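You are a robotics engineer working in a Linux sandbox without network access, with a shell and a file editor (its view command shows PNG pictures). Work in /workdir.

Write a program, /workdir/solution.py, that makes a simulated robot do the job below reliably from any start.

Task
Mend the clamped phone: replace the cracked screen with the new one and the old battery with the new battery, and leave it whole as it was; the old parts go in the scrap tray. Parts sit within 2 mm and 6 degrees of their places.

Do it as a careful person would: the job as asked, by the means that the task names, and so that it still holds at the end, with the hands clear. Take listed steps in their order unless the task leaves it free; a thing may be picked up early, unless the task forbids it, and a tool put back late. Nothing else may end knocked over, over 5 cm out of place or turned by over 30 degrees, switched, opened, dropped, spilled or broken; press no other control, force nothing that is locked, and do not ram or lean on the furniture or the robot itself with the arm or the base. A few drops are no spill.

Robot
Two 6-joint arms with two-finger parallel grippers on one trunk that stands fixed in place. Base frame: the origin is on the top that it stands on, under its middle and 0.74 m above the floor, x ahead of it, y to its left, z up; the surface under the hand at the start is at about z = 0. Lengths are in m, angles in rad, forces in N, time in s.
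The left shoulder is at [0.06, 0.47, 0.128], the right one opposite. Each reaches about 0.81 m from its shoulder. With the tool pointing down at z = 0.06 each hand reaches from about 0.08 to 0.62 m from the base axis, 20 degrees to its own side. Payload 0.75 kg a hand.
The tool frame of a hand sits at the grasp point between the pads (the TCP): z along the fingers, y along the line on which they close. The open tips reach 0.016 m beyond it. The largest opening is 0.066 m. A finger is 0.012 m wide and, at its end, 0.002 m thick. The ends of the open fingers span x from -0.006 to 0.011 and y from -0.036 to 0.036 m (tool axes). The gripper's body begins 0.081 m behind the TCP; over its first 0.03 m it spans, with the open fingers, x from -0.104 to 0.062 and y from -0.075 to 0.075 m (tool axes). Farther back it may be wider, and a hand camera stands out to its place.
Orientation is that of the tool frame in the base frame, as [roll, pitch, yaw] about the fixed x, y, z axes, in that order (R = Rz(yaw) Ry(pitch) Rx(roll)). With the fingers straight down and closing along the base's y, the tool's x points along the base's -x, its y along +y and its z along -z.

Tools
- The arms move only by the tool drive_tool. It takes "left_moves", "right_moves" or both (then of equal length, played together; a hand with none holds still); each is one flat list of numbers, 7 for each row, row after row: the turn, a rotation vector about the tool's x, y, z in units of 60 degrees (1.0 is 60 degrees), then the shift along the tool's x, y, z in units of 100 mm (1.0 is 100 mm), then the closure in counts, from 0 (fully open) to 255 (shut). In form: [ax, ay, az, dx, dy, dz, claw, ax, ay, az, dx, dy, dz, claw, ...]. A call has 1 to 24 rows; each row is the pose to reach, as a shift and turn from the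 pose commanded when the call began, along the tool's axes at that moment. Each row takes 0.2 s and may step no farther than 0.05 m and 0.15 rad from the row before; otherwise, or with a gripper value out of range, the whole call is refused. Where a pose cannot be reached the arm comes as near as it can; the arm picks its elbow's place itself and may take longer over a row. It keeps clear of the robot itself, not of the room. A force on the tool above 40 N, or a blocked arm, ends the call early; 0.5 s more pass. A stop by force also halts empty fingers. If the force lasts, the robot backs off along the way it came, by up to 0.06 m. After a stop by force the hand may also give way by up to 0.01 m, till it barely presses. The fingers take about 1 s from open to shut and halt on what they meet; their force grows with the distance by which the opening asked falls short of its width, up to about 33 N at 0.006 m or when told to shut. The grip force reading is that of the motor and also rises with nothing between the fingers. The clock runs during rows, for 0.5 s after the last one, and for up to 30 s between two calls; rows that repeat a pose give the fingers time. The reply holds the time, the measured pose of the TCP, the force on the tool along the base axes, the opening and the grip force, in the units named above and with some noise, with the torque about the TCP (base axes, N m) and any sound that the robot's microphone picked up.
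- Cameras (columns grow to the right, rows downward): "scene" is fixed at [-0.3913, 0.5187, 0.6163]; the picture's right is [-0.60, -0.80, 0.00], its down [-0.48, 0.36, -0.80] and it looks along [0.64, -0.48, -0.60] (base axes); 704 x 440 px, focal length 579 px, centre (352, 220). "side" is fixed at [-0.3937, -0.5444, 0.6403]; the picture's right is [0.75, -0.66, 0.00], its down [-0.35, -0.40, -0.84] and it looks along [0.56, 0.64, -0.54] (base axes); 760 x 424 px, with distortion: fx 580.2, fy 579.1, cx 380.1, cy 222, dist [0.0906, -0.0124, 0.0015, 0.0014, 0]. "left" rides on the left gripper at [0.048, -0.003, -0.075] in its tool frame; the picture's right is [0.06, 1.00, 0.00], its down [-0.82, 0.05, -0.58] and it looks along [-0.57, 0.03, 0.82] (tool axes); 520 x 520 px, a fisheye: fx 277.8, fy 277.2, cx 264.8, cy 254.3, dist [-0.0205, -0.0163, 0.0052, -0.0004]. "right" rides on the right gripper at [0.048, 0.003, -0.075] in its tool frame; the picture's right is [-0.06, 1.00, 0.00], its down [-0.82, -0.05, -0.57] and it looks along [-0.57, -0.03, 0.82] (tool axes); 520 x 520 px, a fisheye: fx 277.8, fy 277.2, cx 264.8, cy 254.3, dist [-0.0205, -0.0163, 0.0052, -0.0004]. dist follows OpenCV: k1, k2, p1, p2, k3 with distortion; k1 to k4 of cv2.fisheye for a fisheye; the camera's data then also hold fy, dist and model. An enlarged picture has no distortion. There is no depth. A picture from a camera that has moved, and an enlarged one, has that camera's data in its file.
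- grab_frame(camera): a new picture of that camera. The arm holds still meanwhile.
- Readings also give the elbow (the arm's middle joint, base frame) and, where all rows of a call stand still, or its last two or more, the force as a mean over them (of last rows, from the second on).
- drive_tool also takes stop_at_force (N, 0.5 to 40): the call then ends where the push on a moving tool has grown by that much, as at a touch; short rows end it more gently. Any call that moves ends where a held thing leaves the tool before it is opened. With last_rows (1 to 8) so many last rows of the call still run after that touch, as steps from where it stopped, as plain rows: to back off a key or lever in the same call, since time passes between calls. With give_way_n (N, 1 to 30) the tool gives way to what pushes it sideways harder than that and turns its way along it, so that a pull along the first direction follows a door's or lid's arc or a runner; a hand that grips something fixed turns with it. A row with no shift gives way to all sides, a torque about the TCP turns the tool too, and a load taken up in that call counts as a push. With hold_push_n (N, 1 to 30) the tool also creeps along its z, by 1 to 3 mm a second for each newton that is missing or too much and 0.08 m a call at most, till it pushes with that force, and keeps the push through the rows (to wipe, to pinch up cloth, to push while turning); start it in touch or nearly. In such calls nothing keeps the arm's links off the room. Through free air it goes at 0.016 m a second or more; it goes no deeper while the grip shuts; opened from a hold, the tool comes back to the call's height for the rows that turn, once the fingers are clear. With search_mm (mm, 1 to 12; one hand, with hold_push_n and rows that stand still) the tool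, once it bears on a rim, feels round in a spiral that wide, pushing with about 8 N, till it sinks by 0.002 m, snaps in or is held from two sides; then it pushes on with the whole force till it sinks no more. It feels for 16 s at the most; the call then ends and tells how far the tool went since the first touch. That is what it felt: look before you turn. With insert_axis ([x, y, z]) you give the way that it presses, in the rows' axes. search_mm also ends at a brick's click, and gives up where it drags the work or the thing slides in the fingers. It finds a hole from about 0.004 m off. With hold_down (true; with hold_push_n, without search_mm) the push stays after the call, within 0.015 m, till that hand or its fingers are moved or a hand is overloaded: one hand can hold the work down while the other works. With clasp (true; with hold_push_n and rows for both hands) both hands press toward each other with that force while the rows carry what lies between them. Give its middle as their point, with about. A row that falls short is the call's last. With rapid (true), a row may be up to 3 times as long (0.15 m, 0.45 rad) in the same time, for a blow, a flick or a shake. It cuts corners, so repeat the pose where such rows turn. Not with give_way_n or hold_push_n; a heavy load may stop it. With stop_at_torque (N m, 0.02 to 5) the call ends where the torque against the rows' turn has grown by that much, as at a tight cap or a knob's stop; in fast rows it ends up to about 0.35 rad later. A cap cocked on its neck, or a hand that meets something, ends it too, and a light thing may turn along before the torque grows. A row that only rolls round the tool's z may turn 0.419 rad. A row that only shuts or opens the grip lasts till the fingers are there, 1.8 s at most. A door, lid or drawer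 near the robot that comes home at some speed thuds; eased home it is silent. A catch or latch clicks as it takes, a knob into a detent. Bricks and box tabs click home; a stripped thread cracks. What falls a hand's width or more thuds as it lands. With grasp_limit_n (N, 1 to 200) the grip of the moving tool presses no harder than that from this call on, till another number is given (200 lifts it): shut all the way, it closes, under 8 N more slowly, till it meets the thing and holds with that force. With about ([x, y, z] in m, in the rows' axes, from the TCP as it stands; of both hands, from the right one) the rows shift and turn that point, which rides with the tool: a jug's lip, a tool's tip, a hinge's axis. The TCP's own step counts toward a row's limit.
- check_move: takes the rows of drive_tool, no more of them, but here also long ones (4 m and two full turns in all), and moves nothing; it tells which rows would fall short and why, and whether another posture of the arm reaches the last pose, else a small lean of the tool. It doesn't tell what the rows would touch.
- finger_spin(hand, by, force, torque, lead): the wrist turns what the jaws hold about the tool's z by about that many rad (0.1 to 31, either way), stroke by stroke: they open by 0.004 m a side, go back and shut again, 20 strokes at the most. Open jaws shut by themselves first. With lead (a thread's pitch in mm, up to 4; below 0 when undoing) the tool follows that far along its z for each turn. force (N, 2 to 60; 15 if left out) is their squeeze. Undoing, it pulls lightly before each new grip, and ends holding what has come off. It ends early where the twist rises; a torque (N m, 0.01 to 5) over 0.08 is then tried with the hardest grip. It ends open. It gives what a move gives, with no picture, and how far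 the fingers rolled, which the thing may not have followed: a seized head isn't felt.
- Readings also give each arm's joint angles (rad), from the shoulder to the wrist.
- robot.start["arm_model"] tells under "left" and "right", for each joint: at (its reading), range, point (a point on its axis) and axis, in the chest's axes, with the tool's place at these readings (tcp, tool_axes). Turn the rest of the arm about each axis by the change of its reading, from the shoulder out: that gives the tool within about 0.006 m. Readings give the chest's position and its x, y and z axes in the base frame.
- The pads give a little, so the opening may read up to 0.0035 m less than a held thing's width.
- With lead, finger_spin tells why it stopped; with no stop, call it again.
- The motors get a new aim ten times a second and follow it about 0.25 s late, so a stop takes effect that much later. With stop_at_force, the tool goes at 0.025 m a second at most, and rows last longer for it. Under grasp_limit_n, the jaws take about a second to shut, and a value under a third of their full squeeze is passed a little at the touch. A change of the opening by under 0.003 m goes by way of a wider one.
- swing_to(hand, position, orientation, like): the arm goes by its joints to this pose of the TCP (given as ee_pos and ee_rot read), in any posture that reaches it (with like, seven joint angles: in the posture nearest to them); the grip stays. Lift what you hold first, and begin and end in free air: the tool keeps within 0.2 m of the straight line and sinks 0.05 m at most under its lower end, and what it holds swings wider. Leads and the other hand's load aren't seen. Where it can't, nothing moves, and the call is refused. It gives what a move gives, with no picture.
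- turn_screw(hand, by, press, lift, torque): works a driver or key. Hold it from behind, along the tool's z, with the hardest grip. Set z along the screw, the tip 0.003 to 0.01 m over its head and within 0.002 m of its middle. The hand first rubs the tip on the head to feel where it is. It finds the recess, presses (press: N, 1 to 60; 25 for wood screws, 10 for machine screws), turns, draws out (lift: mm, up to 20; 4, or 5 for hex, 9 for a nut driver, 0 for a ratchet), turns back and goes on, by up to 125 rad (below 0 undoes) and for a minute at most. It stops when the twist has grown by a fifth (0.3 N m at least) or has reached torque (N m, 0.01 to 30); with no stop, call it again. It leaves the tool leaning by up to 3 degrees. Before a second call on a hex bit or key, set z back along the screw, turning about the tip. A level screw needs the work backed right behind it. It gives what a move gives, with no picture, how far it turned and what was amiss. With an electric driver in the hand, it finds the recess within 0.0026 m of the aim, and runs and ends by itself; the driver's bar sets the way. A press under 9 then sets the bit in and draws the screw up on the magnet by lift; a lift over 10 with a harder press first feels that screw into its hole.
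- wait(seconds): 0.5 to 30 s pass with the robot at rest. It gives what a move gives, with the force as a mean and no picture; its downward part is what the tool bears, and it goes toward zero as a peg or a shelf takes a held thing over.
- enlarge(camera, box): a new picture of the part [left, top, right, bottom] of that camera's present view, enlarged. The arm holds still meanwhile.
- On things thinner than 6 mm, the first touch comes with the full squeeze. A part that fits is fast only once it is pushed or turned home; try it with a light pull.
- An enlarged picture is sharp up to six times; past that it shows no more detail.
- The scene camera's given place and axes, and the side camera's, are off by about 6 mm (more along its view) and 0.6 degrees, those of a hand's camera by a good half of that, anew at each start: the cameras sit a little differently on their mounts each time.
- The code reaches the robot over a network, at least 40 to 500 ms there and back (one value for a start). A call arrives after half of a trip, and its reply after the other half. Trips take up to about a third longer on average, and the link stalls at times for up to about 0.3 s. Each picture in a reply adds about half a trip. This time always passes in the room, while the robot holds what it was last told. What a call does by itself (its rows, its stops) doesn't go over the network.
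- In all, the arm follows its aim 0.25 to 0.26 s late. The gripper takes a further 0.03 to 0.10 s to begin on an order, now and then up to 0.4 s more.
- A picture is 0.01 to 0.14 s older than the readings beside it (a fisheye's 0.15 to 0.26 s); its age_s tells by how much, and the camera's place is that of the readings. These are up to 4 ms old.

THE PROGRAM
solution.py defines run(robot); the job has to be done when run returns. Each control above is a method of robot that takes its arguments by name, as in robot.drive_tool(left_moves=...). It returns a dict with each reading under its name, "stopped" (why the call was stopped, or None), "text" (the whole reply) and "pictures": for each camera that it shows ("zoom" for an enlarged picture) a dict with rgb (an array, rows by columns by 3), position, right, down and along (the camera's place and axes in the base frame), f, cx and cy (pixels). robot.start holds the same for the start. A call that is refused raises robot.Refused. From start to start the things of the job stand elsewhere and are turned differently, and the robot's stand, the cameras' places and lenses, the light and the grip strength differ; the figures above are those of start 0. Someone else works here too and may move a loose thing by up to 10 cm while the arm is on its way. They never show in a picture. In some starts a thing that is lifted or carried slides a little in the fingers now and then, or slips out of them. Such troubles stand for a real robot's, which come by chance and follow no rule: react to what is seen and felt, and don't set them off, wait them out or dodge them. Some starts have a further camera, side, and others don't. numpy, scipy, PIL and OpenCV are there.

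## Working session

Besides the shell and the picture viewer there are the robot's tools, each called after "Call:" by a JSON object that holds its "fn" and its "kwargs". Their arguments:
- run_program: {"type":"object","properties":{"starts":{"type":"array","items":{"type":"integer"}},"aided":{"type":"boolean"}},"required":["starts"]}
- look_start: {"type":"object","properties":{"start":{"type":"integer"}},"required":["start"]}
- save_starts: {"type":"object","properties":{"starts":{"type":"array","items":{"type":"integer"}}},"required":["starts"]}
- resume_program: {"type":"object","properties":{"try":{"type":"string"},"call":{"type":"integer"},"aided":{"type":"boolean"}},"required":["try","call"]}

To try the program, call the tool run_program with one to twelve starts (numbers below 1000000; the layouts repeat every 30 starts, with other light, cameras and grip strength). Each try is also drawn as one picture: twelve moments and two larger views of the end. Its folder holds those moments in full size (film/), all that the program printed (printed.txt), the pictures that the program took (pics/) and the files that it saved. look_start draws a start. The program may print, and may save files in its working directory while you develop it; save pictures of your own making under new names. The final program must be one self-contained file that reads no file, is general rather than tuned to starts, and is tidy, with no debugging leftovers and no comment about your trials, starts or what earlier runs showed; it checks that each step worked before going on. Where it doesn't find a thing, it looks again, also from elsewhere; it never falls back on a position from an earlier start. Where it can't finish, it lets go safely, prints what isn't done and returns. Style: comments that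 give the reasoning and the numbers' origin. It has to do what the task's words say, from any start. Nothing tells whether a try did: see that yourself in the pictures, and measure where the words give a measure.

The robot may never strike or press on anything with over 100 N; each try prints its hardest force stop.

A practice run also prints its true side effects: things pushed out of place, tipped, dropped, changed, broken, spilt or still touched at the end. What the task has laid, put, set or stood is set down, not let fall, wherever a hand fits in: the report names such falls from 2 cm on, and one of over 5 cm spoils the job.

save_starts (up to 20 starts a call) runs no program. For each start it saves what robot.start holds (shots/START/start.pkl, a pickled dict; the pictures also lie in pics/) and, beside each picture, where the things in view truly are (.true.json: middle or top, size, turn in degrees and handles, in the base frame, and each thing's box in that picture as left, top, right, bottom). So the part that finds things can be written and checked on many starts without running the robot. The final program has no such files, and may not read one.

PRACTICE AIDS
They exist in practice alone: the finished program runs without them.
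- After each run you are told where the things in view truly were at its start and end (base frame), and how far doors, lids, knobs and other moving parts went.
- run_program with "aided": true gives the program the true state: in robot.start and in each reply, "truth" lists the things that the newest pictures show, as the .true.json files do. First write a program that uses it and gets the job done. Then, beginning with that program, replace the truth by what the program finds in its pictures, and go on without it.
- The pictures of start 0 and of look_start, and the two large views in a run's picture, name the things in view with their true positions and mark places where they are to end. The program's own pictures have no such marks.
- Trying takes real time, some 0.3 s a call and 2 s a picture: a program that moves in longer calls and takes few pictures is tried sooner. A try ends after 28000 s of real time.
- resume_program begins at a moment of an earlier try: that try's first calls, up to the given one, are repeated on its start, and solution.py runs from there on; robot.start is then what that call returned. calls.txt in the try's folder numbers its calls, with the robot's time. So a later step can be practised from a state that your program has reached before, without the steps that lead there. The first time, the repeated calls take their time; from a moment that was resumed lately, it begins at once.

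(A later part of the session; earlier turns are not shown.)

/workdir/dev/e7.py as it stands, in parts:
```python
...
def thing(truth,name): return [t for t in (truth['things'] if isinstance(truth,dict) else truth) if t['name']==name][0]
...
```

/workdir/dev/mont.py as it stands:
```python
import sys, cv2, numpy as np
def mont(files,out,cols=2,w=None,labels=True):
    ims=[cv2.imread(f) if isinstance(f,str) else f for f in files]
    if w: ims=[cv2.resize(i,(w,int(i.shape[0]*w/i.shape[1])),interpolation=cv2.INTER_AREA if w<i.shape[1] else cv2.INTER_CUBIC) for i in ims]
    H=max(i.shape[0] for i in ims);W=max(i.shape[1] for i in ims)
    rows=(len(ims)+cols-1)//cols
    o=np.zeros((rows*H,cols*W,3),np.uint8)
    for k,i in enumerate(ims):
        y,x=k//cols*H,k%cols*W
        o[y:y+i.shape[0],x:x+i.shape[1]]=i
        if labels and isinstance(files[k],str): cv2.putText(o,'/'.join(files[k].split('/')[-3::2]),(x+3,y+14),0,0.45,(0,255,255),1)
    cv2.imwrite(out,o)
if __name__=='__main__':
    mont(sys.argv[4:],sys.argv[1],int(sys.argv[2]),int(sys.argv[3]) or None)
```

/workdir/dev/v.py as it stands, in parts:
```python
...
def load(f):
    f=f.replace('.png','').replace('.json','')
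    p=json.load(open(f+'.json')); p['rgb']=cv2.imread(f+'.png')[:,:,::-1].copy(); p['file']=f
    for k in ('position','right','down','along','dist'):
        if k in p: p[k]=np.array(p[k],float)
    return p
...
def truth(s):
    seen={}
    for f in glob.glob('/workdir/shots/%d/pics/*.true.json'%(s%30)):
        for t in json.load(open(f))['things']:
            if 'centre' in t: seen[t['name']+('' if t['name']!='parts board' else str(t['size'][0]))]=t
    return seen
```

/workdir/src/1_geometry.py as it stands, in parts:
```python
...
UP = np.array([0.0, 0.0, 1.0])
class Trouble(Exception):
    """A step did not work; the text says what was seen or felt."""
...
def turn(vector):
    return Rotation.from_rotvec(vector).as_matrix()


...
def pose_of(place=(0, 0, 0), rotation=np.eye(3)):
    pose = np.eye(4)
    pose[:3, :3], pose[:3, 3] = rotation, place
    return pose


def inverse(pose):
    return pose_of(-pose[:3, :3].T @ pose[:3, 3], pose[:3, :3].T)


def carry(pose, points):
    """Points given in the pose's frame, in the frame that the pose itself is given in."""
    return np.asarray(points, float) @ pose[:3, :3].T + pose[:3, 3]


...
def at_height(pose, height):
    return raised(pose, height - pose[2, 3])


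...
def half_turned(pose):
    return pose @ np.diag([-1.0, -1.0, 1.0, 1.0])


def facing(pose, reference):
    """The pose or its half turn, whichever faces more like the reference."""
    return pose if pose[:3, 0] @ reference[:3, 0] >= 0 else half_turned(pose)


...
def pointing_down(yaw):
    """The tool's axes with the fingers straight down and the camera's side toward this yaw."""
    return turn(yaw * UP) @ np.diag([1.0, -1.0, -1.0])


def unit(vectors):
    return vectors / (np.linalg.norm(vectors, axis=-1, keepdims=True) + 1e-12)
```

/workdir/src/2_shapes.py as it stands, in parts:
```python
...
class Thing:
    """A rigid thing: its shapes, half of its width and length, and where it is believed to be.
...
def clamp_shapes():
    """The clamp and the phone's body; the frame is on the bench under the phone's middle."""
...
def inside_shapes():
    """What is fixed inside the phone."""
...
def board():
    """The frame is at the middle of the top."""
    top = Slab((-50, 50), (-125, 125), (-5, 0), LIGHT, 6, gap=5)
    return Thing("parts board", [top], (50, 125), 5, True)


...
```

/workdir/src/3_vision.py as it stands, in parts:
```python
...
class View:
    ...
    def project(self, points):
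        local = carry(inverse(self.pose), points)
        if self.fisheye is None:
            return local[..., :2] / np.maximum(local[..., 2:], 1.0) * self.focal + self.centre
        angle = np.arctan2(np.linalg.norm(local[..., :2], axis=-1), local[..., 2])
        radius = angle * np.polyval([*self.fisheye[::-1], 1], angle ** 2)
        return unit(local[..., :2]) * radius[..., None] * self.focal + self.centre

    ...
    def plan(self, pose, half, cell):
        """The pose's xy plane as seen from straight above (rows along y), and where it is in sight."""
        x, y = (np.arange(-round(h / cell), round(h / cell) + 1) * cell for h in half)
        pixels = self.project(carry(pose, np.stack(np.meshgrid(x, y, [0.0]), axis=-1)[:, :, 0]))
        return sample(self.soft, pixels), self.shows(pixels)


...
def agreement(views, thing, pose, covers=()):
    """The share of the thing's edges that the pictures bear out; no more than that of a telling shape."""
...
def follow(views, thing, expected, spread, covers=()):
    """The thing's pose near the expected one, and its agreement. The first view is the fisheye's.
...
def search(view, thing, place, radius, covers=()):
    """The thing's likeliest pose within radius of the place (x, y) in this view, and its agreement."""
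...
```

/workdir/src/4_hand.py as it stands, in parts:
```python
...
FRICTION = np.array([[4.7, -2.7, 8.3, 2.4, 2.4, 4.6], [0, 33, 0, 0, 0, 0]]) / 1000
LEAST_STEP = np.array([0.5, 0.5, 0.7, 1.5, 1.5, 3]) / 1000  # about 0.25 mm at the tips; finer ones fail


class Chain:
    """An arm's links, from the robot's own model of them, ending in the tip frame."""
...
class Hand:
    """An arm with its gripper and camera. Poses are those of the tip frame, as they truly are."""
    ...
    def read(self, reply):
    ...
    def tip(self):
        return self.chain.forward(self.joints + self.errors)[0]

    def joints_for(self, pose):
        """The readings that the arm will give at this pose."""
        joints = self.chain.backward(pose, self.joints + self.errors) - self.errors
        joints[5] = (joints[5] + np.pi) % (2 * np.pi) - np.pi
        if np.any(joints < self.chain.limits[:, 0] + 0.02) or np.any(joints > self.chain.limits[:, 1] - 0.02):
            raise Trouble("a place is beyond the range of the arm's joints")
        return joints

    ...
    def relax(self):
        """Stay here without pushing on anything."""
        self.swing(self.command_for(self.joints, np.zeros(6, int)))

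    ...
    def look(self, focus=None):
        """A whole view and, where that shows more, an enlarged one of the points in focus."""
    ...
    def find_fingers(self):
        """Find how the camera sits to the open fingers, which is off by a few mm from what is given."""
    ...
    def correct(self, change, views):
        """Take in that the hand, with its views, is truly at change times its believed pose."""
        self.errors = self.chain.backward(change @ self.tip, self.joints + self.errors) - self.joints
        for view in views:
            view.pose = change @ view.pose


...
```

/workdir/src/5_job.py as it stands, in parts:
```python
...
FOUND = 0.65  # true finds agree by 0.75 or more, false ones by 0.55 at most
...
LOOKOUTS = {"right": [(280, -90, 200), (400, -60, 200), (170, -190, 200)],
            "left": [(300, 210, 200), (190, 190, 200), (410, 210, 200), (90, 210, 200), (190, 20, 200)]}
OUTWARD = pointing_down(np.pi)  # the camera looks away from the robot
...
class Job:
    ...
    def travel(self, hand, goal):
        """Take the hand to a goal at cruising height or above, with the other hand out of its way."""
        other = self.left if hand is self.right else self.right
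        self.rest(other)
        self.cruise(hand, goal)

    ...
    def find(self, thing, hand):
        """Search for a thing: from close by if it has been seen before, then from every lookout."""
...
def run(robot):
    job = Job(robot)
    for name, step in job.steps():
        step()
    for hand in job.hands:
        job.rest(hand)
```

```bash
cd /workdir && cat src/5_job.py; cat dev/hooks.py; cat dev/build.sh
```

```text
# --------------------------------------------------------------------------------------------- job

CRUISE = 42  # the fingertips' height on the way: 13 mm over the phone, yet no long fall for a part that slips
FOUND = 0.65  # true finds agree by 0.75 or more, false ones by 0.55 at most
RESTS = {"right": (280, -340, 180), "left": (280, 340, 180)}
# From 200 mm up a camera sees a strip of bench 220 mm deep and 600 mm wide; these strips overlap.
LOOKOUTS = {"right": [(280, -90, 200), (400, -60, 200), (170, -190, 200)],
            "left": [(300, 210, 200), (190, 190, 200), (410, 210, 200), (90, 210, 200), (190, 20, 200)]}
OUTWARD = pointing_down(np.pi)  # the camera looks away from the robot


def grasp_on(along, way):
    """The tip frame in a part's frame: closing across the part, the tips level with its top."""
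    return pose_of((0, along, 0), pointing_down(way * np.pi / 2))


class Job:
    def __init__(self, robot):
        self.right, self.left = self.hands = Hand(robot, "right"), Hand(robot, "left")
        self.clamp = Thing("clamp", clamp_shapes(), (40, 98), 0, symmetric=True)
        self.tray, self.board = tray(), board()
        self.old_screen, self.new_screen = screen("cracked screen", False), screen("new screen", True)
        self.old_battery, self.new_battery = battery("old battery", LIGHT), battery("new battery", BLUE)
        self.coil, self.bracket = coil(), bracket()
        self.parts = [self.old_screen, self.new_screen, self.old_battery, self.new_battery, self.coil, self.bracket]
        self.parking = {}

    def steps(self):
        # The screen and the battery lie side by side on the tray's floor, with a finger's room between.
        return [
            ("find the phone", self.survey),
            ("scrap the cracked screen", lambda: self.scrap(self.old_screen, -21)),
            ("look inside the phone", self.look_inside),
            ("take out the coil plate", lambda: self.park(self.coil)),
            ("take out the bracket", lambda: self.park(self.bracket)),
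            ("scrap the old battery", lambda: self.scrap(self.old_battery, 35)),
            ("put in the new battery", lambda: self.install(self.new_battery)),
            ("put back the bracket", lambda: self.install(self.bracket)),
            ("put back the coil plate", lambda: self.install(self.coil)),
            ("put on the new screen", lambda: self.install(self.new_screen)),
        ]

    # ----------------------------------------------------------------------------------- moving

    def travel(self, hand, goal):
        """Take the hand to a goal at cruising height or above, with the other hand out of its way."""
        other = self.left if hand is self.right else self.right
        self.rest(other)
        self.cruise(hand, goal)

    def rest(self, hand):
        goal = pose_of(RESTS[hand.side], OUTWARD)
        if apart(hand.tip, goal) > 30:
            self.cruise(hand, goal)

    def cruise(self, hand, goal):
        if hand.tip[2, 3] < CRUISE - 3:
            hand.glide(at_height(hand.tip, CRUISE))
        rolls = hand.joints[5], hand.joints_for(goal)[5]
        if abs(rolls[1] - rolls[0]) > 0.5:
            # Turning, the gripper sweeps 130 mm around it. That is clear of the robot's mast from
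            # x = 190 on, and of whatever stands behind the boards up to 60 mm beyond the clamp.
            place = (hand.tip + goal)[:3, 3] / 2
            place[0] = np.clip(place[0], 190, 250 if self.clamp.pose is None else self.clamp.pose[0, 3] + 60)
            joints = hand.chain.backward(pose_of(place, hand.tip[:3, :3]), hand.joints + hand.errors)
            for roll in rolls:
                joints[5] = roll + hand.errors[5]
                hand.glide(hand.chain.forward(joints)[0])
        hand.glide(goal)

    def steer(self, hand, part, goal, half, tolerance):
        """Go to a goal that depends on what is seen, till a look from there confirms it."""
        for _ in range(5):
            hand.settle(goal(), half, np.array(tolerance))
            self.sight(hand, part)
            if hand.is_at(goal(), half, 1.3 * np.array(tolerance)):
                return
        raise Trouble(f"the hand would not line up with the {part.name}")

    # ----------------------------------------------------------------------------------- seeing

    def covers(self, thing):
        return [part for part in self.parts if part is not thing and part.pose is not None]

    def look(self, hand, focus=None):
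        """Take pictures; where they show the clamp, put the hand's readings right by it."""
        if hand.part:
            hand.part.pose = hand.tip @ hand.hold
        views = hand.look(focus.corners(14) if focus else None)
        if self.clamp.pose is not None and apart(hand.tip, self.clamp.pose) < 100:
            seen, score = follow(views, self.clamp, self.clamp.pose, (2, 0.015), self.covers(self.clamp))
            if score > FOUND:
                hand.correct(self.clamp.pose @ inverse(seen), views)
        if hand.part:
            hand.part.pose = hand.tip @ hand.hold
        return views

    def sight(self, hand, thing, spread=(3, 0.02)):
        """Measure a thing that is about where it is believed to be."""
        views = self.look(hand, thing)
        pose, score = follow(views, thing, thing.pose, spread, self.covers(thing))
        if score < 0.5:
            raise Trouble(f"the {thing.name} is not where it was")
        thing.pose = pose
        if thing is hand.part:
            hand.hold = inverse(hand.tip) @ pose

    def find(self, thing, hand):
        """Search for a thing: from close by if it has been seen before, then from every lookout."""
        other = self.left if hand is self.right else self.right
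        stations = [(each, place, 240) for each in (hand, other) for place in LOOKOUTS[each.side]]
        if thing.pose is not None:
            x, y = thing.pose[:2, 3]
            nearer = self.left if y > 120 else self.right if y < -60 else hand
            stations.insert(0, (nearer, (np.clip(x + 30, 150, 420), y, 110), 130))
        for each, place, radius in stations:
            if each is other and hand.part:
                continue
            self.travel(each, pose_of(place, OUTWARD))
            view = self.look(each)[0]
            pose, score = search(view, thing, view.pose[:2, 3] + (30, 0), radius)
            if score > FOUND:
                thing.pose = pose
                return view
        raise Trouble(f"the {thing.name} is nowhere to be seen")

    def survey(self):
        for hand in self.hands:
            hand.relax()
        for hand in self.hands:
            places = iter(LOOKOUTS[hand.side])
            while not hand.find_fingers():
                place = next(places, None)
                if place is None:
                    raise Trouble(f"the {hand.side} camera doesn't show its fingers")
                self.travel(hand, pose_of(place, OUTWARD))
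        self.clamp.pose = None
        self.find(self.clamp, self.right)
        self.square_up(self.right)
        self.clamp_from(self.left, 60)
        self.left.correct(self.clamp.pose @ inverse(self.clamp_from(self.left, 0)), [])
        self.old_screen.pose = self.clamp.pose @ self.old_screen.seat

    def clamp_from(self, hand, aside):
        """The clamp's pose as this hand, unaware of its errors, sees it from 110 mm up."""
        self.travel(hand, pose_of((*self.clamp.pose[:2, 3] + (35, aside), 110), OUTWARD))
        pose, score = search(hand.look()[0], self.clamp, self.clamp.pose[:2, 3], 60)
        if score < FOUND:
            raise Trouble(f"the {hand.side} hand doesn't see the clamp")
        return facing(pose, self.clamp.pose)

    def square_up(self, hand):
        """Fix the clamp's pose on the bench; from here on it is the mark that both hands go by.

        The camera's heading is read several degrees off, but the hand's path is read truly; so the
        clamp's heading comes from one move of the hand, as read and as seen against the clamp.
        """
        read, seen = [], []
        for aside in (-70, 70):
            pose = self.clamp_from(hand, aside)
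            read.append(hand.tip[:3, 3])
            seen.append(carry(inverse(pose), read[-1]))
        angles = [np.arctan2(*(last - first)[1::-1]) for first, last in (read, seen)]
        rotation = turn((angles[0] - angles[1]) * UP)
        self.clamp.pose = at_height(pose_of(np.mean(read, axis=0) - rotation @ np.mean(seen, axis=0), rotation), 0)
        hand.correct(self.clamp.pose @ inverse(pose), [])

    def look_inside(self):
        """Tell the open phone's ends apart, and find room on the parts board for what comes out."""
        self.travel(self.right, pose_of((*self.clamp.pose[:2, 3] + (35, 0), 70), OUTWARD))
        views, inside = self.look(self.right), Thing("inside", inside_shapes(), (0, 0), 0)
        ways = self.clamp.pose, half_turned(self.clamp.pose)
        scores = [agreement(views, inside, pose) for pose in ways]
        if max(scores) < min(scores) + 0.2:
            raise Trouble("the phone's inside doesn't show which end is which")
        self.clamp.pose, self.clamp.shapes = ways[np.argmax(scores)], clamp_shapes() + inside.shapes
        for part in (self.coil, self.bracket, self.old_battery):
            part.pose = self.clamp.pose @ part.seat
        self.find(self.board, self.right)
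        self.travel(self.right, pose_of((*self.board.pose[:2, 3] + (15, 0), 120), OUTWARD))
        view = self.look(self.right)[0]
        self.board.pose = follow([view], self.board, self.board.pose, (4, 0.02))[0]
        self.parking = free_spots(view, self.board, (self.coil, self.bracket))

    # --------------------------------------------------------------------------------- handling

    def strain(self, hand, pose):
        """What it costs the hand to stand at the pose: a long reach, a twisted wrist, the mast close by."""
        try:
            roll = abs(hand.joints_for(pose)[5])
        except Trouble:
            return np.inf
        reach = np.linalg.norm(pose[:2, 3] - hand.chain.points[0, :2])
        # At the gripper's height the mast is 33 mm in radius and the arm's own turret 60 mm.
        body = carry(pose, GRIPPER_BODY)[:, :2]
        room = min(np.linalg.norm(body, axis=1).min() - 33,
                   np.linalg.norm(body - hand.chain.points[0, :2], axis=1).min() - 60)
        return reach / 100 + max(0, reach - 560) / 10 + roll + 100 * max(0, roll - 2.85) + max(0, 25 - room)

    def finger_room(self, part, pose):
        """How far the open fingers at this pose stay from the phone and the jaws, for a part beside them."""
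        if part.pose[2, 3] > 20:
            return np.inf
        points = carry(inverse(self.clamp.pose) @ pose, finger_backs(part.opening))
        return min(shape.distance(points) for shape in clamp_shapes()[1:])

    def choose_grasp(self, part, targets):
        """The hand and the grasp that serve best both where the part lies and at one of the targets."""
        options = []
        for along in np.arange(-10, 11) / 10 * (part.half[1] - 12 if part.half[1] > 30 else 0):
            for way in (1, -1):
                grasp = grasp_on(along, way)
                pose = part.pose @ pose_of(-part.bite * UP) @ grasp
                cost = abs(along) / 4 + 10 * max(0, 2 - self.finger_room(part, pose))
                options += [(cost, hand, grasp, pose) for hand in self.hands]
        best = np.inf, None, None
        for cost, hand, grasp, pose in sorted(options, key=lambda option: option[0]):
            if cost < best[0]:
                cost += self.strain(hand, pose) + min(self.strain(hand, target @ grasp) for target in targets)
                best = min(best, (cost, hand, grasp), key=lambda option: option[0])
        if best[1] is None:
            raise Trouble(f"no hand can take the {part.name} where it lies")
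        return best[1:]

    def grip(self, part, targets):
        """Close a hand on the part, and give that hand."""
        for spread in ((4, 0.04), (2, 0.02)):  # the second choice rests on a close look
            hand, grasp = self.choose_grasp(part, targets)
            goal = at_height(part.pose @ grasp, max(CRUISE, part.pose[2, 3] + 25))
            if not hand.is_at(goal, (20, 20), 15):
                self.travel(hand, goal)
                hand.open_to(part.opening)
                self.sight(hand, part, spread)

        def goal(height):
            return part.pose @ pose_of(height * UP) @ grasp

        tips = part.half[0], 5
        hand.glide(goal(8))
        self.sight(hand, part)
        self.steer(hand, part, lambda: goal(3), tips, (0.7, 1.2, 1.0))
        hand.touch_down(goal(-part.bite), tips, (1.3, 2, 0.7))
        self.sight(hand, part)
        if offset(hand.tip, part.pose)[2] > -part.bite / 2:
            raise Trouble(f"the fingers did not get down beside the {part.name}")
        hand.open_to(0)
        # The pads give, so the opening reads up to 3.5 mm under the part's width.
        if not -4 < hand.opening - 2 * part.half[0] < 1:
            raise Trouble(f"the fingers closed to {hand.opening:.1f} mm on the {part.name}")
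        hand.part, hand.hold = part, inverse(hand.tip) @ part.pose
        return hand

    def fetch(self, part, targets):
        """Pick the part up so that it can be laid at one of the targets; gives the hand and that target."""
        if part.pose is None:
            self.find(part, self.left)
        hand = self.grip(part, targets)
        hand.glide(at_height(hand.tip, CRUISE + 3), stride=3)
        if hand.tip[2, 3] < CRUISE - 8:
            raise Trouble(f"the {part.name} does not come up")
        self.sight(hand, part)
        return hand, min(targets, key=lambda target: self.strain(hand, target @ inverse(hand.hold)))

    def let_go(self, hand):
        """Open the fingers where they are and draw them up."""
        part, hand.part = hand.part, None
        hand.relax()
        if part:
            part.pose = hand.tip @ hand.hold
            hand.open_to(part.opening)
        hand.glide(at_height(hand.tip, max(CRUISE + 8, hand.tip[2, 3])), stride=8)

    def set_down(self, hand, target):
        part = hand.part
        self.travel(hand, at_height(target @ inverse(hand.hold), CRUISE))
        self.sight(hand, part)
        hand.glide(raised(target, 6) @ inverse(hand.hold), stride=8)
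        hand.touch_down(raised(target, -0.5) @ inverse(hand.hold), part.half, (3, 3, 3))
        self.let_go(hand)
        self.sight(hand, part)

    def scrap(self, part, aside):
        def targets():
            pose = facing(self.tray.pose, np.eye(4)) @ pose_of((aside, 0, part.thickness - 20))
            return pose, half_turned(pose)

        if self.tray.pose is None:
            self.find(self.tray, self.right)
        hand, target = self.fetch(part, targets())
        # From 55 mm farther back the camera sees the tray's near corners past the part.
        self.travel(hand, at_height(target @ inverse(hand.hold) @ pose_of((55, 0, 0)), CRUISE + 3))
        try:
            self.sight(hand, self.tray, (4, 0.02))
        except Trouble:
            self.find(self.tray, hand)
        self.set_down(hand, facing(targets()[0], target))

    def park(self, part):
        spot = self.board.pose @ self.parking[part.name]
        self.set_down(*self.fetch(part, (spot, half_turned(spot))))

    def install(self, part):
        seat = self.clamp.pose @ part.seat
        hand, seat = self.fetch(part, (seat, half_turned(seat)) if part.symmetric else (seat,))

        def goal(height):
            return raised(seat, height) @ inverse(hand.hold)

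        self.travel(hand, at_height(goal(0), CRUISE))
        self.sight(hand, part)
        self.steer(hand, part, lambda: goal(part.hover + 3), part.half, (1.5, 1.5, 2.5))
        self.steer(hand, part, lambda: goal(part.hover), part.half, (0.5, 0.5, 1.2))
        hand.step(goal(0))
        self.sight(hand, part)
        clicked = self.press(hand, part)
        self.let_go(hand)
        self.sight(hand, part)
        if not clicked:
            raise Trouble(f"the {part.name} did not click")

    def press(self, hand, part):
        """Press harder step by step till the part clicks; gives whether it did."""
        hand.sounds = ""
        for force in (4, 8, 12, 17, 22) if part.clicks else (4,):
            hand.push(force)
            if "click" in hand.sounds:
                return True
        return not part.clicks


def free_spots(view, base, parts):
    """For each part a pose, in the board's frame, where it and the fingers meet only bare board."""
    cell = 2.0
    plan, seen = view.plan(base.pose, base.half, cell)
    bare = seen & (abs(plan / np.median(plan[seen], axis=0) - 1).max(axis=2) < 0.1)
    room = cv2.distanceTransform(np.pad(bare, 1).astype(np.uint8), cv2.DIST_L2, 3)[1:-1, 1:-1]
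    spots = {}
    for part in parts:
        columns, rows = np.ceil((part.half + (7, 1)) / cell).astype(int)
        least = cv2.erode(room, np.ones((2 * rows + 1, 2 * columns + 1), np.uint8))
        row, column = np.unravel_index(np.argmax(least), least.shape)
        if least[row, column] <= 0:
            raise Trouble(f"the parts board has no room for the {part.name}")
        spots[part.name] = pose_of((*(np.array([column, row]) - np.array(bare.shape[::-1]) // 2) * cell, part.thickness))
        room[max(0, row - rows - 3):row + rows + 4, max(0, column - columns - 3):column + columns + 4] = 0
    return spots


def run(robot):
    job = Job(robot)
    for name, step in job.steps():
        step()
    for hand in job.hands:
        job.rest(hand)


# ======================================================================== DEV HOOKS (not in the final)
import pickle, traceback, time as _time
np.set_printoptions(precision=2, suppress=True, linewidth=190)
DEV = dict(calls=0, time=0, truth={}, pics=0, log=[], last=None)
def say(*a):
    with open('dev.txt', 'a') as f: print('[%3d %5.1f]' % (DEV['calls'], DEV['time']), *a, file=f)
    if a[0].startswith(('!!!!', 'STOPPED', 'END')): print(DEV['calls'], *a)
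def deg(e): return '%s %s' % (np.round(e[:3], 2), np.round(np.degrees(e[3:]), 1))
class Spy:
    def __init__(s, robot): s._r = robot; s.start = robot.start; s.Refused = robot.Refused
    def __getattr__(s, name):
        def call(**kw):
            r = getattr(s._r, name)(**kw); DEV['calls'] += 1; DEV['time'] = r.get('time_s', DEV['time'])
            if 'right_ee_pos' in r: DEV['last'] = r
            for t in r.get('truth', []) or []:
                if 'centre' in t: DEV['truth'][t['name']] = t
            if r.get('heard'): say('HEARD', r['heard'])
            if r.get('stopped'): say('STOPPED', r['stopped'])
            DEV['log'].append((DEV['calls'], name, kw, {k: v for k, v in r.items() if k not in ('pictures', 'text', 'truth')}))
            return r
        return call
def draw_dev(view, thing, pose, covers):
    im = np.ascontiguousarray((255 * view.light[:, :, ::-1] ** (0.7 / 2.2) * np.where(view.clear, 1, .75)[..., None]).astype(np.uint8))
    if pose is not None:
        e = Edges(view, thing, pose, covers).seek(2)
        for a, m, w in zip(e.pixels, e.misses(pose), e.strength):
            cv2.circle(im, tuple(int(round(v * 16)) for v in a), 14, (0, 255, 0) if abs(m) < 1.2 and w > .2 else (0, 0, 255), -1, cv2.LINE_AA, 4)
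    return im
SIGHTS = []
def record(kind, views, thing, expected, pose, score, covers):
    SIGHTS.append(dict(kind=kind, call=DEV['calls'], name=thing.name, poses=[v.pose.copy() for v in views], expected=expected, pose=pose, score=score, covers=[(c.name, c.pose.copy()) for c in covers], shapes=len(thing.shapes), truth=DEV['truth'].get(thing.name)))
    if OPT.get('draw', 1) and (score < OPT.get('draw_below', 2)):
        cv2.imwrite('o%04d_%s.jpg' % (DEV['calls'], thing.name.replace(' ', '_')), np.hstack([draw_dev(v, thing, pose, covers) for v in views]))
_follow = follow
def follow(views, thing, expected, spread, covers=()):
    pose, score = _follow(views, thing, expected, spread, covers)
    say('   follow %-14s %.2f' % (thing.name, score), 'moved', deg(offset(pose, expected)), ('in clamp ' + deg(offset(pose, JOB.clamp.pose))) if thing is not JOB.clamp and JOB.clamp.pose is not None else '')
    record('follow', views, thing, expected, pose, score, covers)
    return pose, score
_search = search
def search(view, thing, place, radius, covers=()):
    pose, score = _search(view, thing, place, radius, covers)
    say('   search %-14s %.2f' % (thing.name, score), None if pose is None else (pose[:3, 3].round(1), round(np.degrees(heading(pose)), 1), round(np.degrees(tilt(pose)), 1)), DEV['truth'].get(thing.name, {}).get('centre'))
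    record('search', [view], thing, None, pose, score, covers)
    return pose, score
def wrap(cls, name, after):
    old = getattr(cls, name)
    def new(self, *a, **kw):
        c = DEV['calls']; out = old(self, *a, **kw); after(self, DEV['calls'] - c, out, *a, **kw); return out
    setattr(cls, name, new)
def force(h): return DEV['last'][h.side + '_contact_force']
wrap(Hand, 'settle', lambda h, n, out, goal, *a: n and say('  settle', h.side, n // 2, deg(offset(h.tip, goal))))
wrap(Hand, 'touch_down', lambda h, n, out, goal, *a: say('  touch', h.side, n // 2, deg(offset(h.tip, goal))))
wrap(Hand, 'glide', lambda h, n, out, goal, *a, **k: say('  glide', h.side, goal[:3, 3].round(0), 'j6 %.2f' % h.joints[5], deg(offset(h.tip, goal))))
wrap(Hand, 'push', lambda h, n, out, f: say('  push', f, 'tip', deg(offset(h.tip, JOB.clamp.pose))[:24], force(h), h.opening))
wrap(Hand, 'open_to', lambda h, n, out, w: say('  open', h.side, w, '->', round(h.opening, 1), DEV['last'][h.side + '_grasp_force']))
wrap(Hand, 'find_fingers', lambda h, n, out: say('  fingers', h.side, out, h.mount[:3, 3].round(1)))
wrap(Job, 'choose_grasp', lambda j, n, out, part, *a: say(' grasp', part.name, out[0].side, 'along %.0f way %.0f' % (out[1][1, 3], out[1][1, 0])))
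wrap(Job, 'sight', lambda j, n, out, hand, thing, *a: thing is hand.part and say('   hold', deg(offset(hand.hold, facing(inverse(grasp_on(0, 1)), hand.hold)))))
def things(job): return [job.clamp, job.tray, job.board] + job.parts
def state(job):
    return dict(calls=DEV['calls'], start={k: v for k, v in job.right.robot.start.items()}, things={t.name: {k: v for k, v in t.__dict__.items() if k in ('pose', 'top')} for t in things(job)}, inside=len(job.clamp.shapes) > len(clamp_shapes()),
                job={k: v for k, v in job.__dict__.items() if isinstance(v, (dict, int, float, str, set))},
                hands={h.side: dict({k: v for k, v in h.__dict__.items() if k not in ('robot', 'chain', 'part')}, part=h.part and h.part.name) for h in job.hands})
def restore(spy, file):
    S = pickle.load(open(file, 'rb')); now = spy.start; spy.start = S['start']; job = Job(spy); DEV['calls'] = S['calls']; DEV['last'] = now
    named = {t.name: t for t in things(job)}
    for n, d in S['things'].items(): named[n].__dict__.update(d)
    if S['inside']: job.clamp.shapes = clamp_shapes() + inside_shapes()
    job.__dict__.update(S['job'])
    for h in job.hands:
        d = S['hands'][h.side]; h.__dict__.update(d); h.part = named.get(d['part'])
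    return job
_steps = Job.steps
def steps(self):
    out = []
    for k, (name, step) in enumerate(_steps(self)):
        if k < OPT.get('first', 0) or k > OPT.get('last', 99): continue
        def go(k=k, name=name, step=step):
            say('==== STEP', k, name); pickle.dump(state(self), open('state%d_%d.pkl' % (k, DEV['calls']), 'wb'))
            try: step()
            except Trouble as t: say('!!!! TROUBLE', t); raise
            say('   errors', [(h.errors * 1e3).round(0) for h in self.hands], 'shortfall', [(h.shortfall[1:] * 1e3).round(1).tolist() for h in self.hands])
        out.append((name, go))
    return out
Job.steps = steps
_run, _Job = run, Job
def run(robot):
    global JOB, Job
    spy = Spy(robot); t0 = _time.process_time()
    JOB = restore(spy, OPT['state']) if OPT.get('state') else _Job(spy)
    Job = lambda robot: JOB
    try: (OPT.get('main') or _run)(spy)
    except Exception as e: print('CRASH', repr(e), [f.name for f in traceback.extract_tb(e.__traceback__)][2:]); say('CRASH', traceback.format_exc())
    finally:
        pickle.dump(dict(log=DEV['log'], sights=SIGHTS), open('log.pkl', 'wb')); pickle.dump(state(JOB), open('state99_%d.pkl' % DEV['calls'], 'wb'))
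        say('END cpu %.0f' % (_time.process_time() - t0))
#!/bin/sh
# build.sh            -> the final solution.py
# build.sh 'OPT dict' [extra.py] -> solution.py with dev hooks
cd /workdir; cat src/*.py > solution.py
if [ -n "$1" ]; then cat dev/hooks.py >> solution.py; echo "OPT = dict($1)" >> solution.py; [ -n "$2" ] && cat "$2" >> solution.py; fi
python3 -c "compile(open('solution.py').read(),'solution.py','exec')"
```

```bash
cd /workdir && cat dev/v.py && cat > dev/t3.py <<'E'
exec(open('dev/v.py').read())
import pickle
S=pickle.load(open('shots/0/start.pkl','rb'))
class R: start=S
for side in ('right','left'):
    h=Hand(R,side)
    print(side,h.chain.points.round(1), h.chain.limits.round(2), h.joints.round(2))
    for z in (10,25,45,70,110,150,200):
        sh=h.chain.points[0,:2]; d=np.array([0.4,0.9*(1 if side=='right' else -1)]); d/=np.linalg.norm(d)
        ok=[]
        for r in range(100,800,5):
            try: h.joints_for(pose_of((*(sh+r*d),z),OUTWARD)); ok.append(r)
            except Trouble: pass
        print(z,ok[0],ok[-1])
E
python3 dev/t3.py
```

```text
import sys,glob,json,pickle,time; sys.path.insert(0,'/workdir/dev')
from mont import mont
from plot import panel,save
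for f in sorted(glob.glob('/workdir/src/*.py')): exec(compile(open(f).read(),f,'exec'))
np.set_printoptions(precision=2,suppress=True,linewidth=170)
def load(f):
    f=f.replace('.png','').replace('.json','')
    p=json.load(open(f+'.json')); p['rgb']=cv2.imread(f+'.png')[:,:,::-1].copy(); p['file']=f
    for k in ('position','right','down','along','dist'):
        if k in p: p[k]=np.array(p[k],float)
    return p
def draw(view,items,scale=1,gamma=0.7):
    im=cv2.resize((255*(view.light[:,:,::-1])**(gamma/2.2)*np.where(view.clear,1,.75)[...,None]).astype(np.uint8),None,fx=scale,fy=scale,interpolation=cv2.INTER_CUBIC)
    for thing,pose,*cov in items:
        e=Edges(view,thing,pose,cov[0] if cov else ()).seek(2)
        for a,m,w in zip(e.pixels,e.misses(pose),e.strength):
            cv2.circle(im,tuple(int(round(v*16)) for v in (a+.5)*scale-.5),14,(0,255,0) if abs(m)<1.2 and w>.2 else (0,0,255),-1,cv2.LINE_AA,4)
    return im
def truth(s):
    seen={}
    for f in glob.glob('/workdir/shots/%d/pics/*.true.json'%(s%30)):
        for t in json.load(open(f))['things']:
            if 'centre' in t: seen[t['name']+('' if t['name']!='parts board' else str(t['size'][0]))]=t
    return seen
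right [[  59.9 -470.    80.1]
 [  59.9 -470.   128.1]
 [ 161.3 -334.6  383. ]
 [ 280.6 -175.5  403.8]
 [ 340.2  -95.9  414.2]
 [ 338.7  -97.7  309.5]] [[-3.05  3.05]
 [-1.82  1.22]
 [ 0.03  3.11]
 [-3.05  3.05]
 [-1.83  2.2 ]
 [-3.05  3.05]] [0.93 0.39 1.08 0.   1.7  0.92]
10 100 595
25 100 590
45 100 585
70 100 580
110 100 570
150 100 555
200 100 530
left [[ 60.1 470.   80.1]
 [ 60.1 470.  128.1]
 [119.2 421.4 424.3]
 [273.  294.8 442.5]
 [349.8 231.5 451.6]
 [348.1 232.8 346.9]] [[-3.05  3.05]
 [-1.82  1.22]
 [ 0.03  3.11]
 [-3.05  3.05]
 [-1.83  2.2 ]
 [-3.05  3.05]] [0.69 0.06 1.42 0.   1.68 0.69]
10 100 595
25 100 590
45 100 585
70 100 580
110 100 570
150 100 555
200 100 530
```

```bash
cd /workdir && cat > dev/t3.py <<'E'
exec(open('dev/v.py').read())
R_,L_=np.array([60,-470]),np.array([60,470])
def d(p): p=np.array(p[:2]); return '(%3.0f,%4.0f) R%3.0f L%3.0f'%(*p,np.linalg.norm(p-R_),np.linalg.norm(p-L_))
for s in range(30):
    t=truth(s)
    if s==0: print(list(t))
    g=lambda key:[1000*np.array(v['centre']) for k,v in t.items() if key(k)]
    out=[]
    for key in ('phone','scrap','parts board0.1','parts board0.25','new batt','new scr'):
        c=g(lambda k:key in k)
        if c: out.append(key[:9]+' '+d(c[0]))
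    print(s,' | '.join(out))
E
python3 dev/t3.py
```

```text
['new battery', 'new screen', 'cracked screen', 'parts board0.25', 'scrap tray', 'leaflet', 'parts board0.17', 'earpiece', 'key mat', 'front shell', 'display window']
0 scrap (268,-235) R314 L735 | parts boa (273, 565) R1057 L233 | parts boa (383,  10) R579 L562 | new batt (226, 227) R716 L294 | new scr ( 51, 234) R704 L236
1 scrap (268,-235) R314 L735 | parts boa (262, 271) R768 L284 | parts boa (383,  10) R579 L562 | new batt (304, 269) R778 L316 | new scr (416, 300) R848 L395
2 scrap (218,-285) R243 L771 | parts boa (239, 223) R716 L305 | parts boa (333, -40) R509 L578 | new batt (281, 222) R726 L332 | new scr (102, 219) R690 L254
3 scrap (318,-235) R349 L751 | parts boa (314, 280) R792 L317 | parts boa (433,  10) R608 L592 | new batt (350, 260) R785 L358 | new scr (172,  58) R540 L427
4 scrap (318,-185) R384 L704 | parts boa (307, 323) R831 L287 | parts boa (433,  60) R648 L554 | new batt (347, 314) R835 L327 | new scr (202, 262) R746 L252
5 scrap (318,-285) R317 L798 | parts boa (323, 515) R1020 L267 | parts boa (433, -40) R569 L632 | new batt (258, 192) R691 L341 | new scr (101,  57) R529 L415
6 scrap (268,-185) R353 L687 | parts boa (273, 615) R1106 L258 | parts boa (383,  60) R621 L522 | new batt (225, 257) R745 L269 | new scr ( 68, 240) R710 L230
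7 scrap (268,-235) R314 L735 | parts boa (194, 254) R736 L254 | parts boa (381,  11) R578 L560 | new batt (227, 228) R718 L294 | new scr (392, 195) R743 L431
8 scrap (318,-235) R349 L751 | parts boa (300, 240) R749 L332 | parts boa (433,  10) R608 L592 | new batt (342, 246) R770 L360 | new scr (314, 140) R661 L416
9 scrap (218,-235) R283 L722 | parts boa (223, 565) R1048 L189 | parts boa (333,  10) R552 L535 | new batt (298, 263) R771 L315 | new scr (232, 180) R672 L337
10 scrap (218,-235) R283 L722 | parts boa (223, 565) R1048 L189 | parts boa (333,  10) R552 L535 | new batt (292, 239) R746 L327 | new scr (180, 138) R620 L353
11 scrap (218,-185) R326 L674 | parts boa (223, 615) R1097 L218 | parts boa (333,  60) R596 L493 | new batt (314, 317) R827 L297 | new scr (250, 408) R898 L200
12 scrap (218,-235) R283 L722 | parts boa (223, 565) R1048 L189 | parts boa (333,  10) R552 L535 | new batt (228, 268) R757 L263 | new scr ( 87, 178) R649 L293
13 scrap (318,-185) R384 L704 | parts boa (323, 615) R1116 L300 | parts boa (433,  60) R648 L554 | new batt (311, 278) R789 L316 | new scr (164, 285) R762 L212
14 scrap (318,-285) R317 L798 | parts boa (323, 515) R1020 L267 | parts boa (433, -40) R569 L632 | new batt (280, 205) R710 L344 | new scr (226, -24) R476 L521
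15 scrap (318,-235) R349 L751 | parts boa (336, 258) R779 L348 | parts boa (433,  10) R608 L592 | new batt (377, 252) R789 L385 | new scr (176,  39) R522 L446
16 scrap (318,-185) R384 L704 | parts boa (271, 302) R800 L270 | parts boa (433,  60) R648 L554 | new batt (313, 303) R813 L303 | new scr (450, 292) R856 L429
17 scrap (218,-185) R326 L674 | parts boa (223, 615) R1097 L218 | parts boa (333,  60) R596 L493 | new batt (183, 292) R772 L216 | new scr ( 16, 235) R706 L239
18 scrap (318,-185) R384 L704 | parts boa (323, 615) R1116 L300 | parts boa (433,  60) R648 L554 | new batt (299, 273) R780 L310 | new scr (137,  78) R553 L399
19 scrap (268,-185) R353 L687 | parts boa (273, 615) R1106 L258 | parts boa (383,  60) R621 L522 | new batt (349, 343) R863 L316 | new scr (136, 241) R715 L241
20 scrap (318,-185) R384 L704 | parts boa (323, 615) R1116 L300 | parts boa (433,  60) R648 L554 | new batt (260, 268) R765 L284 | new scr (115, 145) R617 L330
21 scrap (268,-235) R314 L735 | parts boa (290, 270) R775 L305 | parts boa (383,  10) R579 L562 | new batt (328, 254) R772 L344 | new scr (119, -52) R422 L525
22 scrap (318,-285) R317 L798 | parts boa (299, 202) R713 L359 | parts boa (433, -40) R569 L632 | new batt (341, 202) R728 L388 | new scr (207, 121) R609 L379
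23 scrap (268,-185) R353 L687 | parts boa (273, 615) R1106 L258 | parts boa (383,  60) R621 L522 | new batt (267, 297) R794 L270 | new scr (103, 197) R668 L276
24 scrap (268,-235) R314 L735 | parts boa (197, 248) R731 L261 | parts boa (383,  10) R579 L562 | new batt (238, 256) R748 L278 | new scr (141, -14) R463 L491
25 scrap (318,-235) R349 L751 | parts boa (367, 245) R778 L381 | parts boa (429,   3) R600 L595 | new batt (408, 235) R786 L420 | new scr (469, 167) R757 L509
26 scrap (318,-285) R317 L798 | parts boa (323, 515) R1020 L267 | parts boa (433, -40) R569 L632 | new batt (373, 238) R774 L390 | new scr (197, 156) R641 L343
27 scrap (218,-185) R326 L674 | parts boa (147, 252) R727 L235 | parts boa (333,  60) R596 L493 | new batt (188, 256) R737 L249 | new scr (131,  -9) R466 L484
28 scrap (318,-285) R317 L798 | parts boa (323, 515) R1020 L267 | parts boa (433, -40) R569 L632 | new batt (390, 230) R774 L408 | new scr (105,  65) R537 L407
29 scrap (318,-285) R317 L798 | parts boa (323, 515) R1020 L267 | parts boa (433, -40) R569 L632 | new batt (415, 212) R769 L439 | new scr (125,  30) R504 L445
```

```bash
cd /workdir && cat > dev/t3.py <<'E'
exec(open('dev/v.py').read())
S=pickle.load(open('shots/0/start.pkl','rb'))
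class R: start=S
h=Hand(R,'right')
sh=h.chain.points[0,:2]; d=np.array([0.4,0.9]); d/=np.linalg.norm(d)
for z in (10,25,45,70,110,200):
    out=[]
    for r in (200,400,500,520,540,550,560,570,580):
        try: out.append('%d:%.2f'%(r,h.joints_for(pose_of((*(sh+r*d),z),OUTWARD))[2]))
        except Trouble: pass
    print(z,out)
E
python3 dev/t3.py; python3 dev/mont.py /tmp/m.png 2 700 shots/4/pics/000_scene.png shots/3/pics/000_scene.png shots/25/pics/000_scene.png shots/14/pics/000_scene.png; ls runs/018_start0 runs/018_start0/pics
```

```text
10 ['200:2.58', '400:1.84', '500:1.33', '520:1.20', '540:1.06', '550:0.98', '560:0.89', '570:0.78', '580:0.66']
25 ['200:2.55', '400:1.82', '500:1.31', '520:1.18', '540:1.03', '550:0.95', '560:0.86', '570:0.75', '580:0.62']
45 ['200:2.52', '400:1.79', '500:1.28', '520:1.15', '540:1.00', '550:0.91', '560:0.81', '570:0.70', '580:0.54']
70 ['200:2.46', '400:1.75', '500:1.23', '520:1.10', '540:0.94', '550:0.85', '560:0.74', '570:0.61', '580:0.40']
110 ['200:2.37', '400:1.67', '500:1.14', '520:1.00', '540:0.82', '550:0.71', '560:0.57', '570:0.31']
200 ['200:2.10', '400:1.43', '500:0.80', '520:0.56']
runs/018_start0:
calls.txt
dev.txt
film
film.png
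log.pkl
o0011_clamp.jpg
o0014_clamp.jpg
pics
printed.txt
solution.py
state0_0.pkl
state99_14.pkl

runs/018_start0/pics:
000_left.json
000_left.png
000_right.json
000_right.png
000_scene.json
000_scene.png
000_side.json
000_side.png
005_right.json
005_right.png
006_left.json
006_left.png
012_right.json
012_right.png
016_right.json
016_right.png
```

View /tmp/m.png

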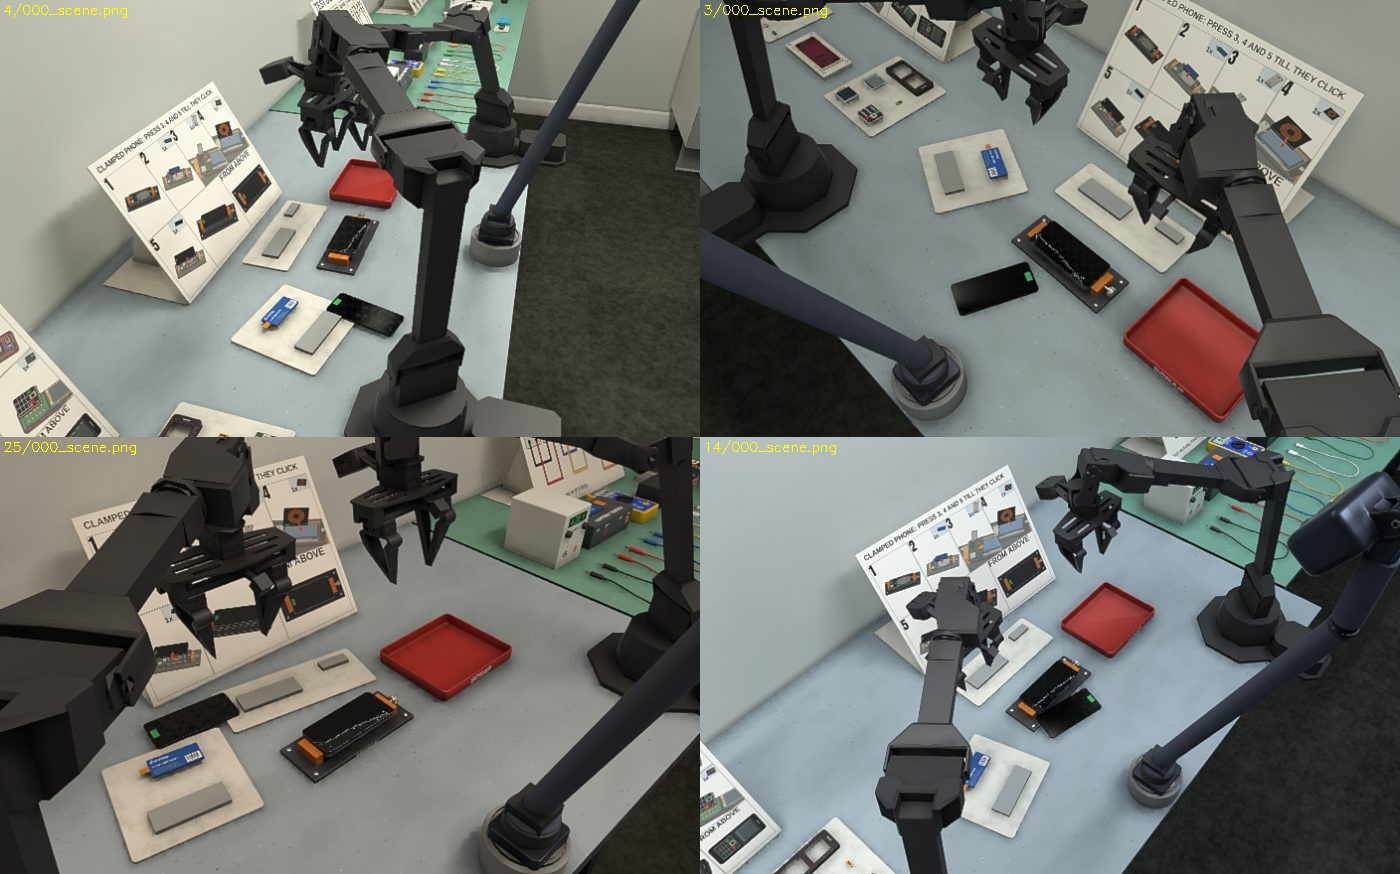

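```bash
cd /workdir && python3 - <<'E'
import re
p='src/4_hand.py'; s=open(p).read()
s=s.replace('''    def joints_for(self, pose):''','''    def reach(self, places):
        """How far over the bench the places are from the shoulder."""
        return np.linalg.norm(np.asarray(places)[..., :2] - self.chain.points[0, :2], axis=-1)

    def viewpoint(self, place, aside=0.0):
        """The pose for a look from this place, drawn in to an easy reach and swung aside by the waist."""
        shoulder = self.chain.points[0] * (1, 1, 0)
        reach = min(self.reach(place), EASY_REACH - 0.3 * place[2])
        out = turn(aside / reach * UP) @ unit((place - shoulder) * (1, 1, 0))
        return pose_of(shoulder + reach * out + place[2] * UP, OUTWARD)

    def joints_for(self, pose):''')
s=s.replace('''finer ones fail
''','''finer ones fail
EASY_REACH = 565  # pointing down at the bench, the arm is stretched straight at 590 mm from its shoulder
OUTWARD = pointing_down(np.pi)  # the camera looks away from the robot
''')
open(p,'w').write(s)
p='src/5_job.py'; s=open(p).read()
s=s.replace('''OUTWARD = pointing_down(np.pi)  # the camera looks away from the robot
''','')
s=s.replace('''    def rest(self, hand):''','''    def nearer(self, pose):
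        return min(self.hands, key=lambda hand: hand.reach(pose[:3, 3]))

    def other(self, hand):
        return self.left if hand is self.right else self.right

    def view_from(self, hand, place, aside=0.0):
        self.travel(hand, hand.viewpoint(np.array(place, float), aside))
        return self.look(hand)[0]

    def rest(self, hand):''')
s=s.replace('''        other = self.left if hand is self.right else self.right
        self.rest(other)
''','''        self.rest(self.other(hand))
''')
a=s.index('    def find(self'); b=s.index('    # --------------------------------------------------------------------------------- handling')
s=s[:a]+'''    def find(self, thing, hand):
        """Search for a thing: from close by if it has been seen before, then from every lookout."""
        hands = [hand] if hand.part else [hand, self.other(hand)]
        stations = [(each, place, 240) for each in hands for place in LOOKOUTS[each.side]]
        if thing.pose is not None:
            x, y = thing.pose[:2, 3]
            stations.insert(0, (hand if hand.part else self.nearer(thing.pose), (np.clip(x + 30, 150, 420), y, 110), 130))
        for each, place, radius in stations:
            view = self.view_from(each, place)
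            pose, score = search(view, thing, view.pose[:2, 3] + (30, 0), radius)
            if score > FOUND:
                thing.pose = pose
                return view
        raise Trouble(f"the {thing.name} is nowhere to be seen")

    def survey(self):
        for hand in self.hands:
            hand.relax()
        for hand in self.hands:
            places = iter(LOOKOUTS[hand.side])
            while not hand.find_fingers():
                place = next(places, None)
                if place is None:
                    raise Trouble(f"the {hand.side} camera doesn't show its fingers")
                self.travel(hand, hand.viewpoint(np.array(place, float)))
        self.clamp.pose = None
        self.find(self.clamp, self.right)
        self.square_up(self.left)
        self.right.correct(self.clamp.pose @ inverse(self.clamp_from(self.right)), [])
        self.old_screen.pose = self.clamp.pose @ self.old_screen.seat

    def clamp_from(self, hand, aside=0.0):
        """The clamp's pose as this hand, unaware of its errors, sees it from 110 mm up."""
        self.travel(hand, hand.viewpoint(self.clamp.pose[:3, 3] * (1, 1, 0) + (35, 0, 110), aside))
        pose, score = search(hand.look()[0], self.clamp, self.clamp.pose[:2, 3], 60)
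        if score < FOUND:
            raise Trouble(f"the {hand.side} hand doesn't see the clamp")
        return facing(pose, self.clamp.pose)

    def square_up(self, hand):
        """Fix the clamp's pose on the bench; from here on it is the mark that both hands go by.

        The camera's heading is read several degrees off, but the hand's path is read truly; so the
        clamp's heading comes from one move of the hand, as read and as seen against the clamp.
        """
        read, seen = [], []
        for aside in (50, -50):
            pose = self.clamp_from(hand, aside)
            read.append(hand.tip[:3, 3])
            seen.append(carry(inverse(pose), read[-1]))
        angles = [np.arctan2(*(last - first)[1::-1]) for first, last in (read, seen)]
        rotation = turn((angles[0] - angles[1]) * UP)
        self.clamp.pose = at_height(pose_of(np.mean(read, axis=0) - rotation @ np.mean(seen, axis=0), rotation), 0)
        hand.correct(self.clamp.pose @ inverse(pose), [])

    def look_inside(self):
        """Tell the open phone's ends apart, and find room on the parts board for what comes out."""
        hand, inside = self.nearer(self.clamp.pose), Thing("inside", inside_shapes(), (0, 0), 0)
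        view = self.view_from(hand, self.clamp.pose[:3, 3] + (35, 0, 70))
        ways = self.clamp.pose, half_turned(self.clamp.pose)
        scores = [agreement([view], inside, pose) for pose in ways]
        if max(scores) < min(scores) + 0.2:
            raise Trouble("the phone's inside doesn't show which end is which")
        self.clamp.pose, self.clamp.shapes = ways[np.argmax(scores)], clamp_shapes() + inside.shapes
        for part in (self.coil, self.bracket, self.old_battery):
            part.pose = self.clamp.pose @ part.seat
        self.find(self.board, hand)
        view = self.view_from(hand, (*self.board.pose[:2, 3], 140))
        self.board.pose = follow([view], self.board, self.board.pose, (4, 0.02))[0]
        self.parking = self.free_spots(view, (self.coil, self.bracket))

    def free_spots(self, view, parts):
        """For each part a pose, in the board's frame, where it and the fingers meet only bare board."""
        cell = 2.0
        plan, seen = view.plan(self.board.pose, self.board.half, cell)
        bare = seen & (abs(plan / np.median(plan[seen], axis=0) - 1).max(axis=2) < 0.1)
        room = cv2.distanceTransform(np.pad(bare, 1).astype(np.uint8), cv2.DIST_L2, 3)[1:-1, 1:-1]
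        places, spots = grid(self.board.half, cell), {}
        for part in parts:
            columns, rows = np.ceil((part.half + (7, 1)) / cell).astype(int)
            least = cv2.erode(room, np.ones((2 * rows + 1, 2 * columns + 1), np.uint8))
            reach = np.min([np.maximum(hand.reach(carry(self.board.pose, places)), hand.reach(part.pose[:3, 3]))
                            for hand in self.hands], axis=0)
            worth = (least > 0) * (100 + cell * np.minimum(least, 4) - np.maximum(0, reach - EASY_REACH + 10) - reach / 100)
            row, column = np.unravel_index(np.argmax(worth), worth.shape)
            if worth[row, column] < 70:
                raise Trouble(f"the parts board has no room for the {part.name}")
            spots[part.name] = pose_of(places[row, column] + part.thickness * UP)
            room[max(0, row - rows - 3):row + rows + 4, max(0, column - columns - 3):column + columns + 4] = 0
        return spots

'''+s[b:]
a=s.index('def free_spots(view, base'); b=s.index('def run(robot)')
s=s[:a]+s[b:]
s=s.replace('''        reach = np.linalg.norm(pose[:2, 3] - hand.chain.points[0, :2])
''','''        reach = hand.reach(pose[:3, 3])
''').replace("max(0, reach - 560) / 10","max(0, reach - EASY_REACH) / 3")
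s=s.replace('''np.linalg.norm(body - hand.chain.points[0, :2], axis=1).min() - 60)''','''hand.reach(body).min() - 60)''')
open(p,'w').write(s)
p='src/3_vision.py'; s=open(p).read()
s=s.replace('''        x, y = (np.arange(-round(h / cell), round(h / cell) + 1) * cell for h in half)
        pixels = self.project(carry(pose, np.stack(np.meshgrid(x, y, [0.0]), axis=-1)[:, :, 0]))
''','''        pixels = self.project(carry(pose, grid(half, cell)))
''')
open(p,'w').write(s)
p='src/1_geometry.py'; s=open(p).read()
s=s.replace('''def unit(vectors):''','''def grid(half, cell):
    """Points of the xy plane, a cell apart, out to half in x and y; the rows go along y."""
    x, y = (np.arange(-round(h / cell), round(h / cell) + 1) * cell for h in half)
    return np.stack(np.meshgrid(x, y, [0.0]), axis=-1)[:, :, 0]


def unit(vectors):''')
open(p,'w').write(s)
E
dev/build.sh 'draw=1'
```

```text
(no output)
```

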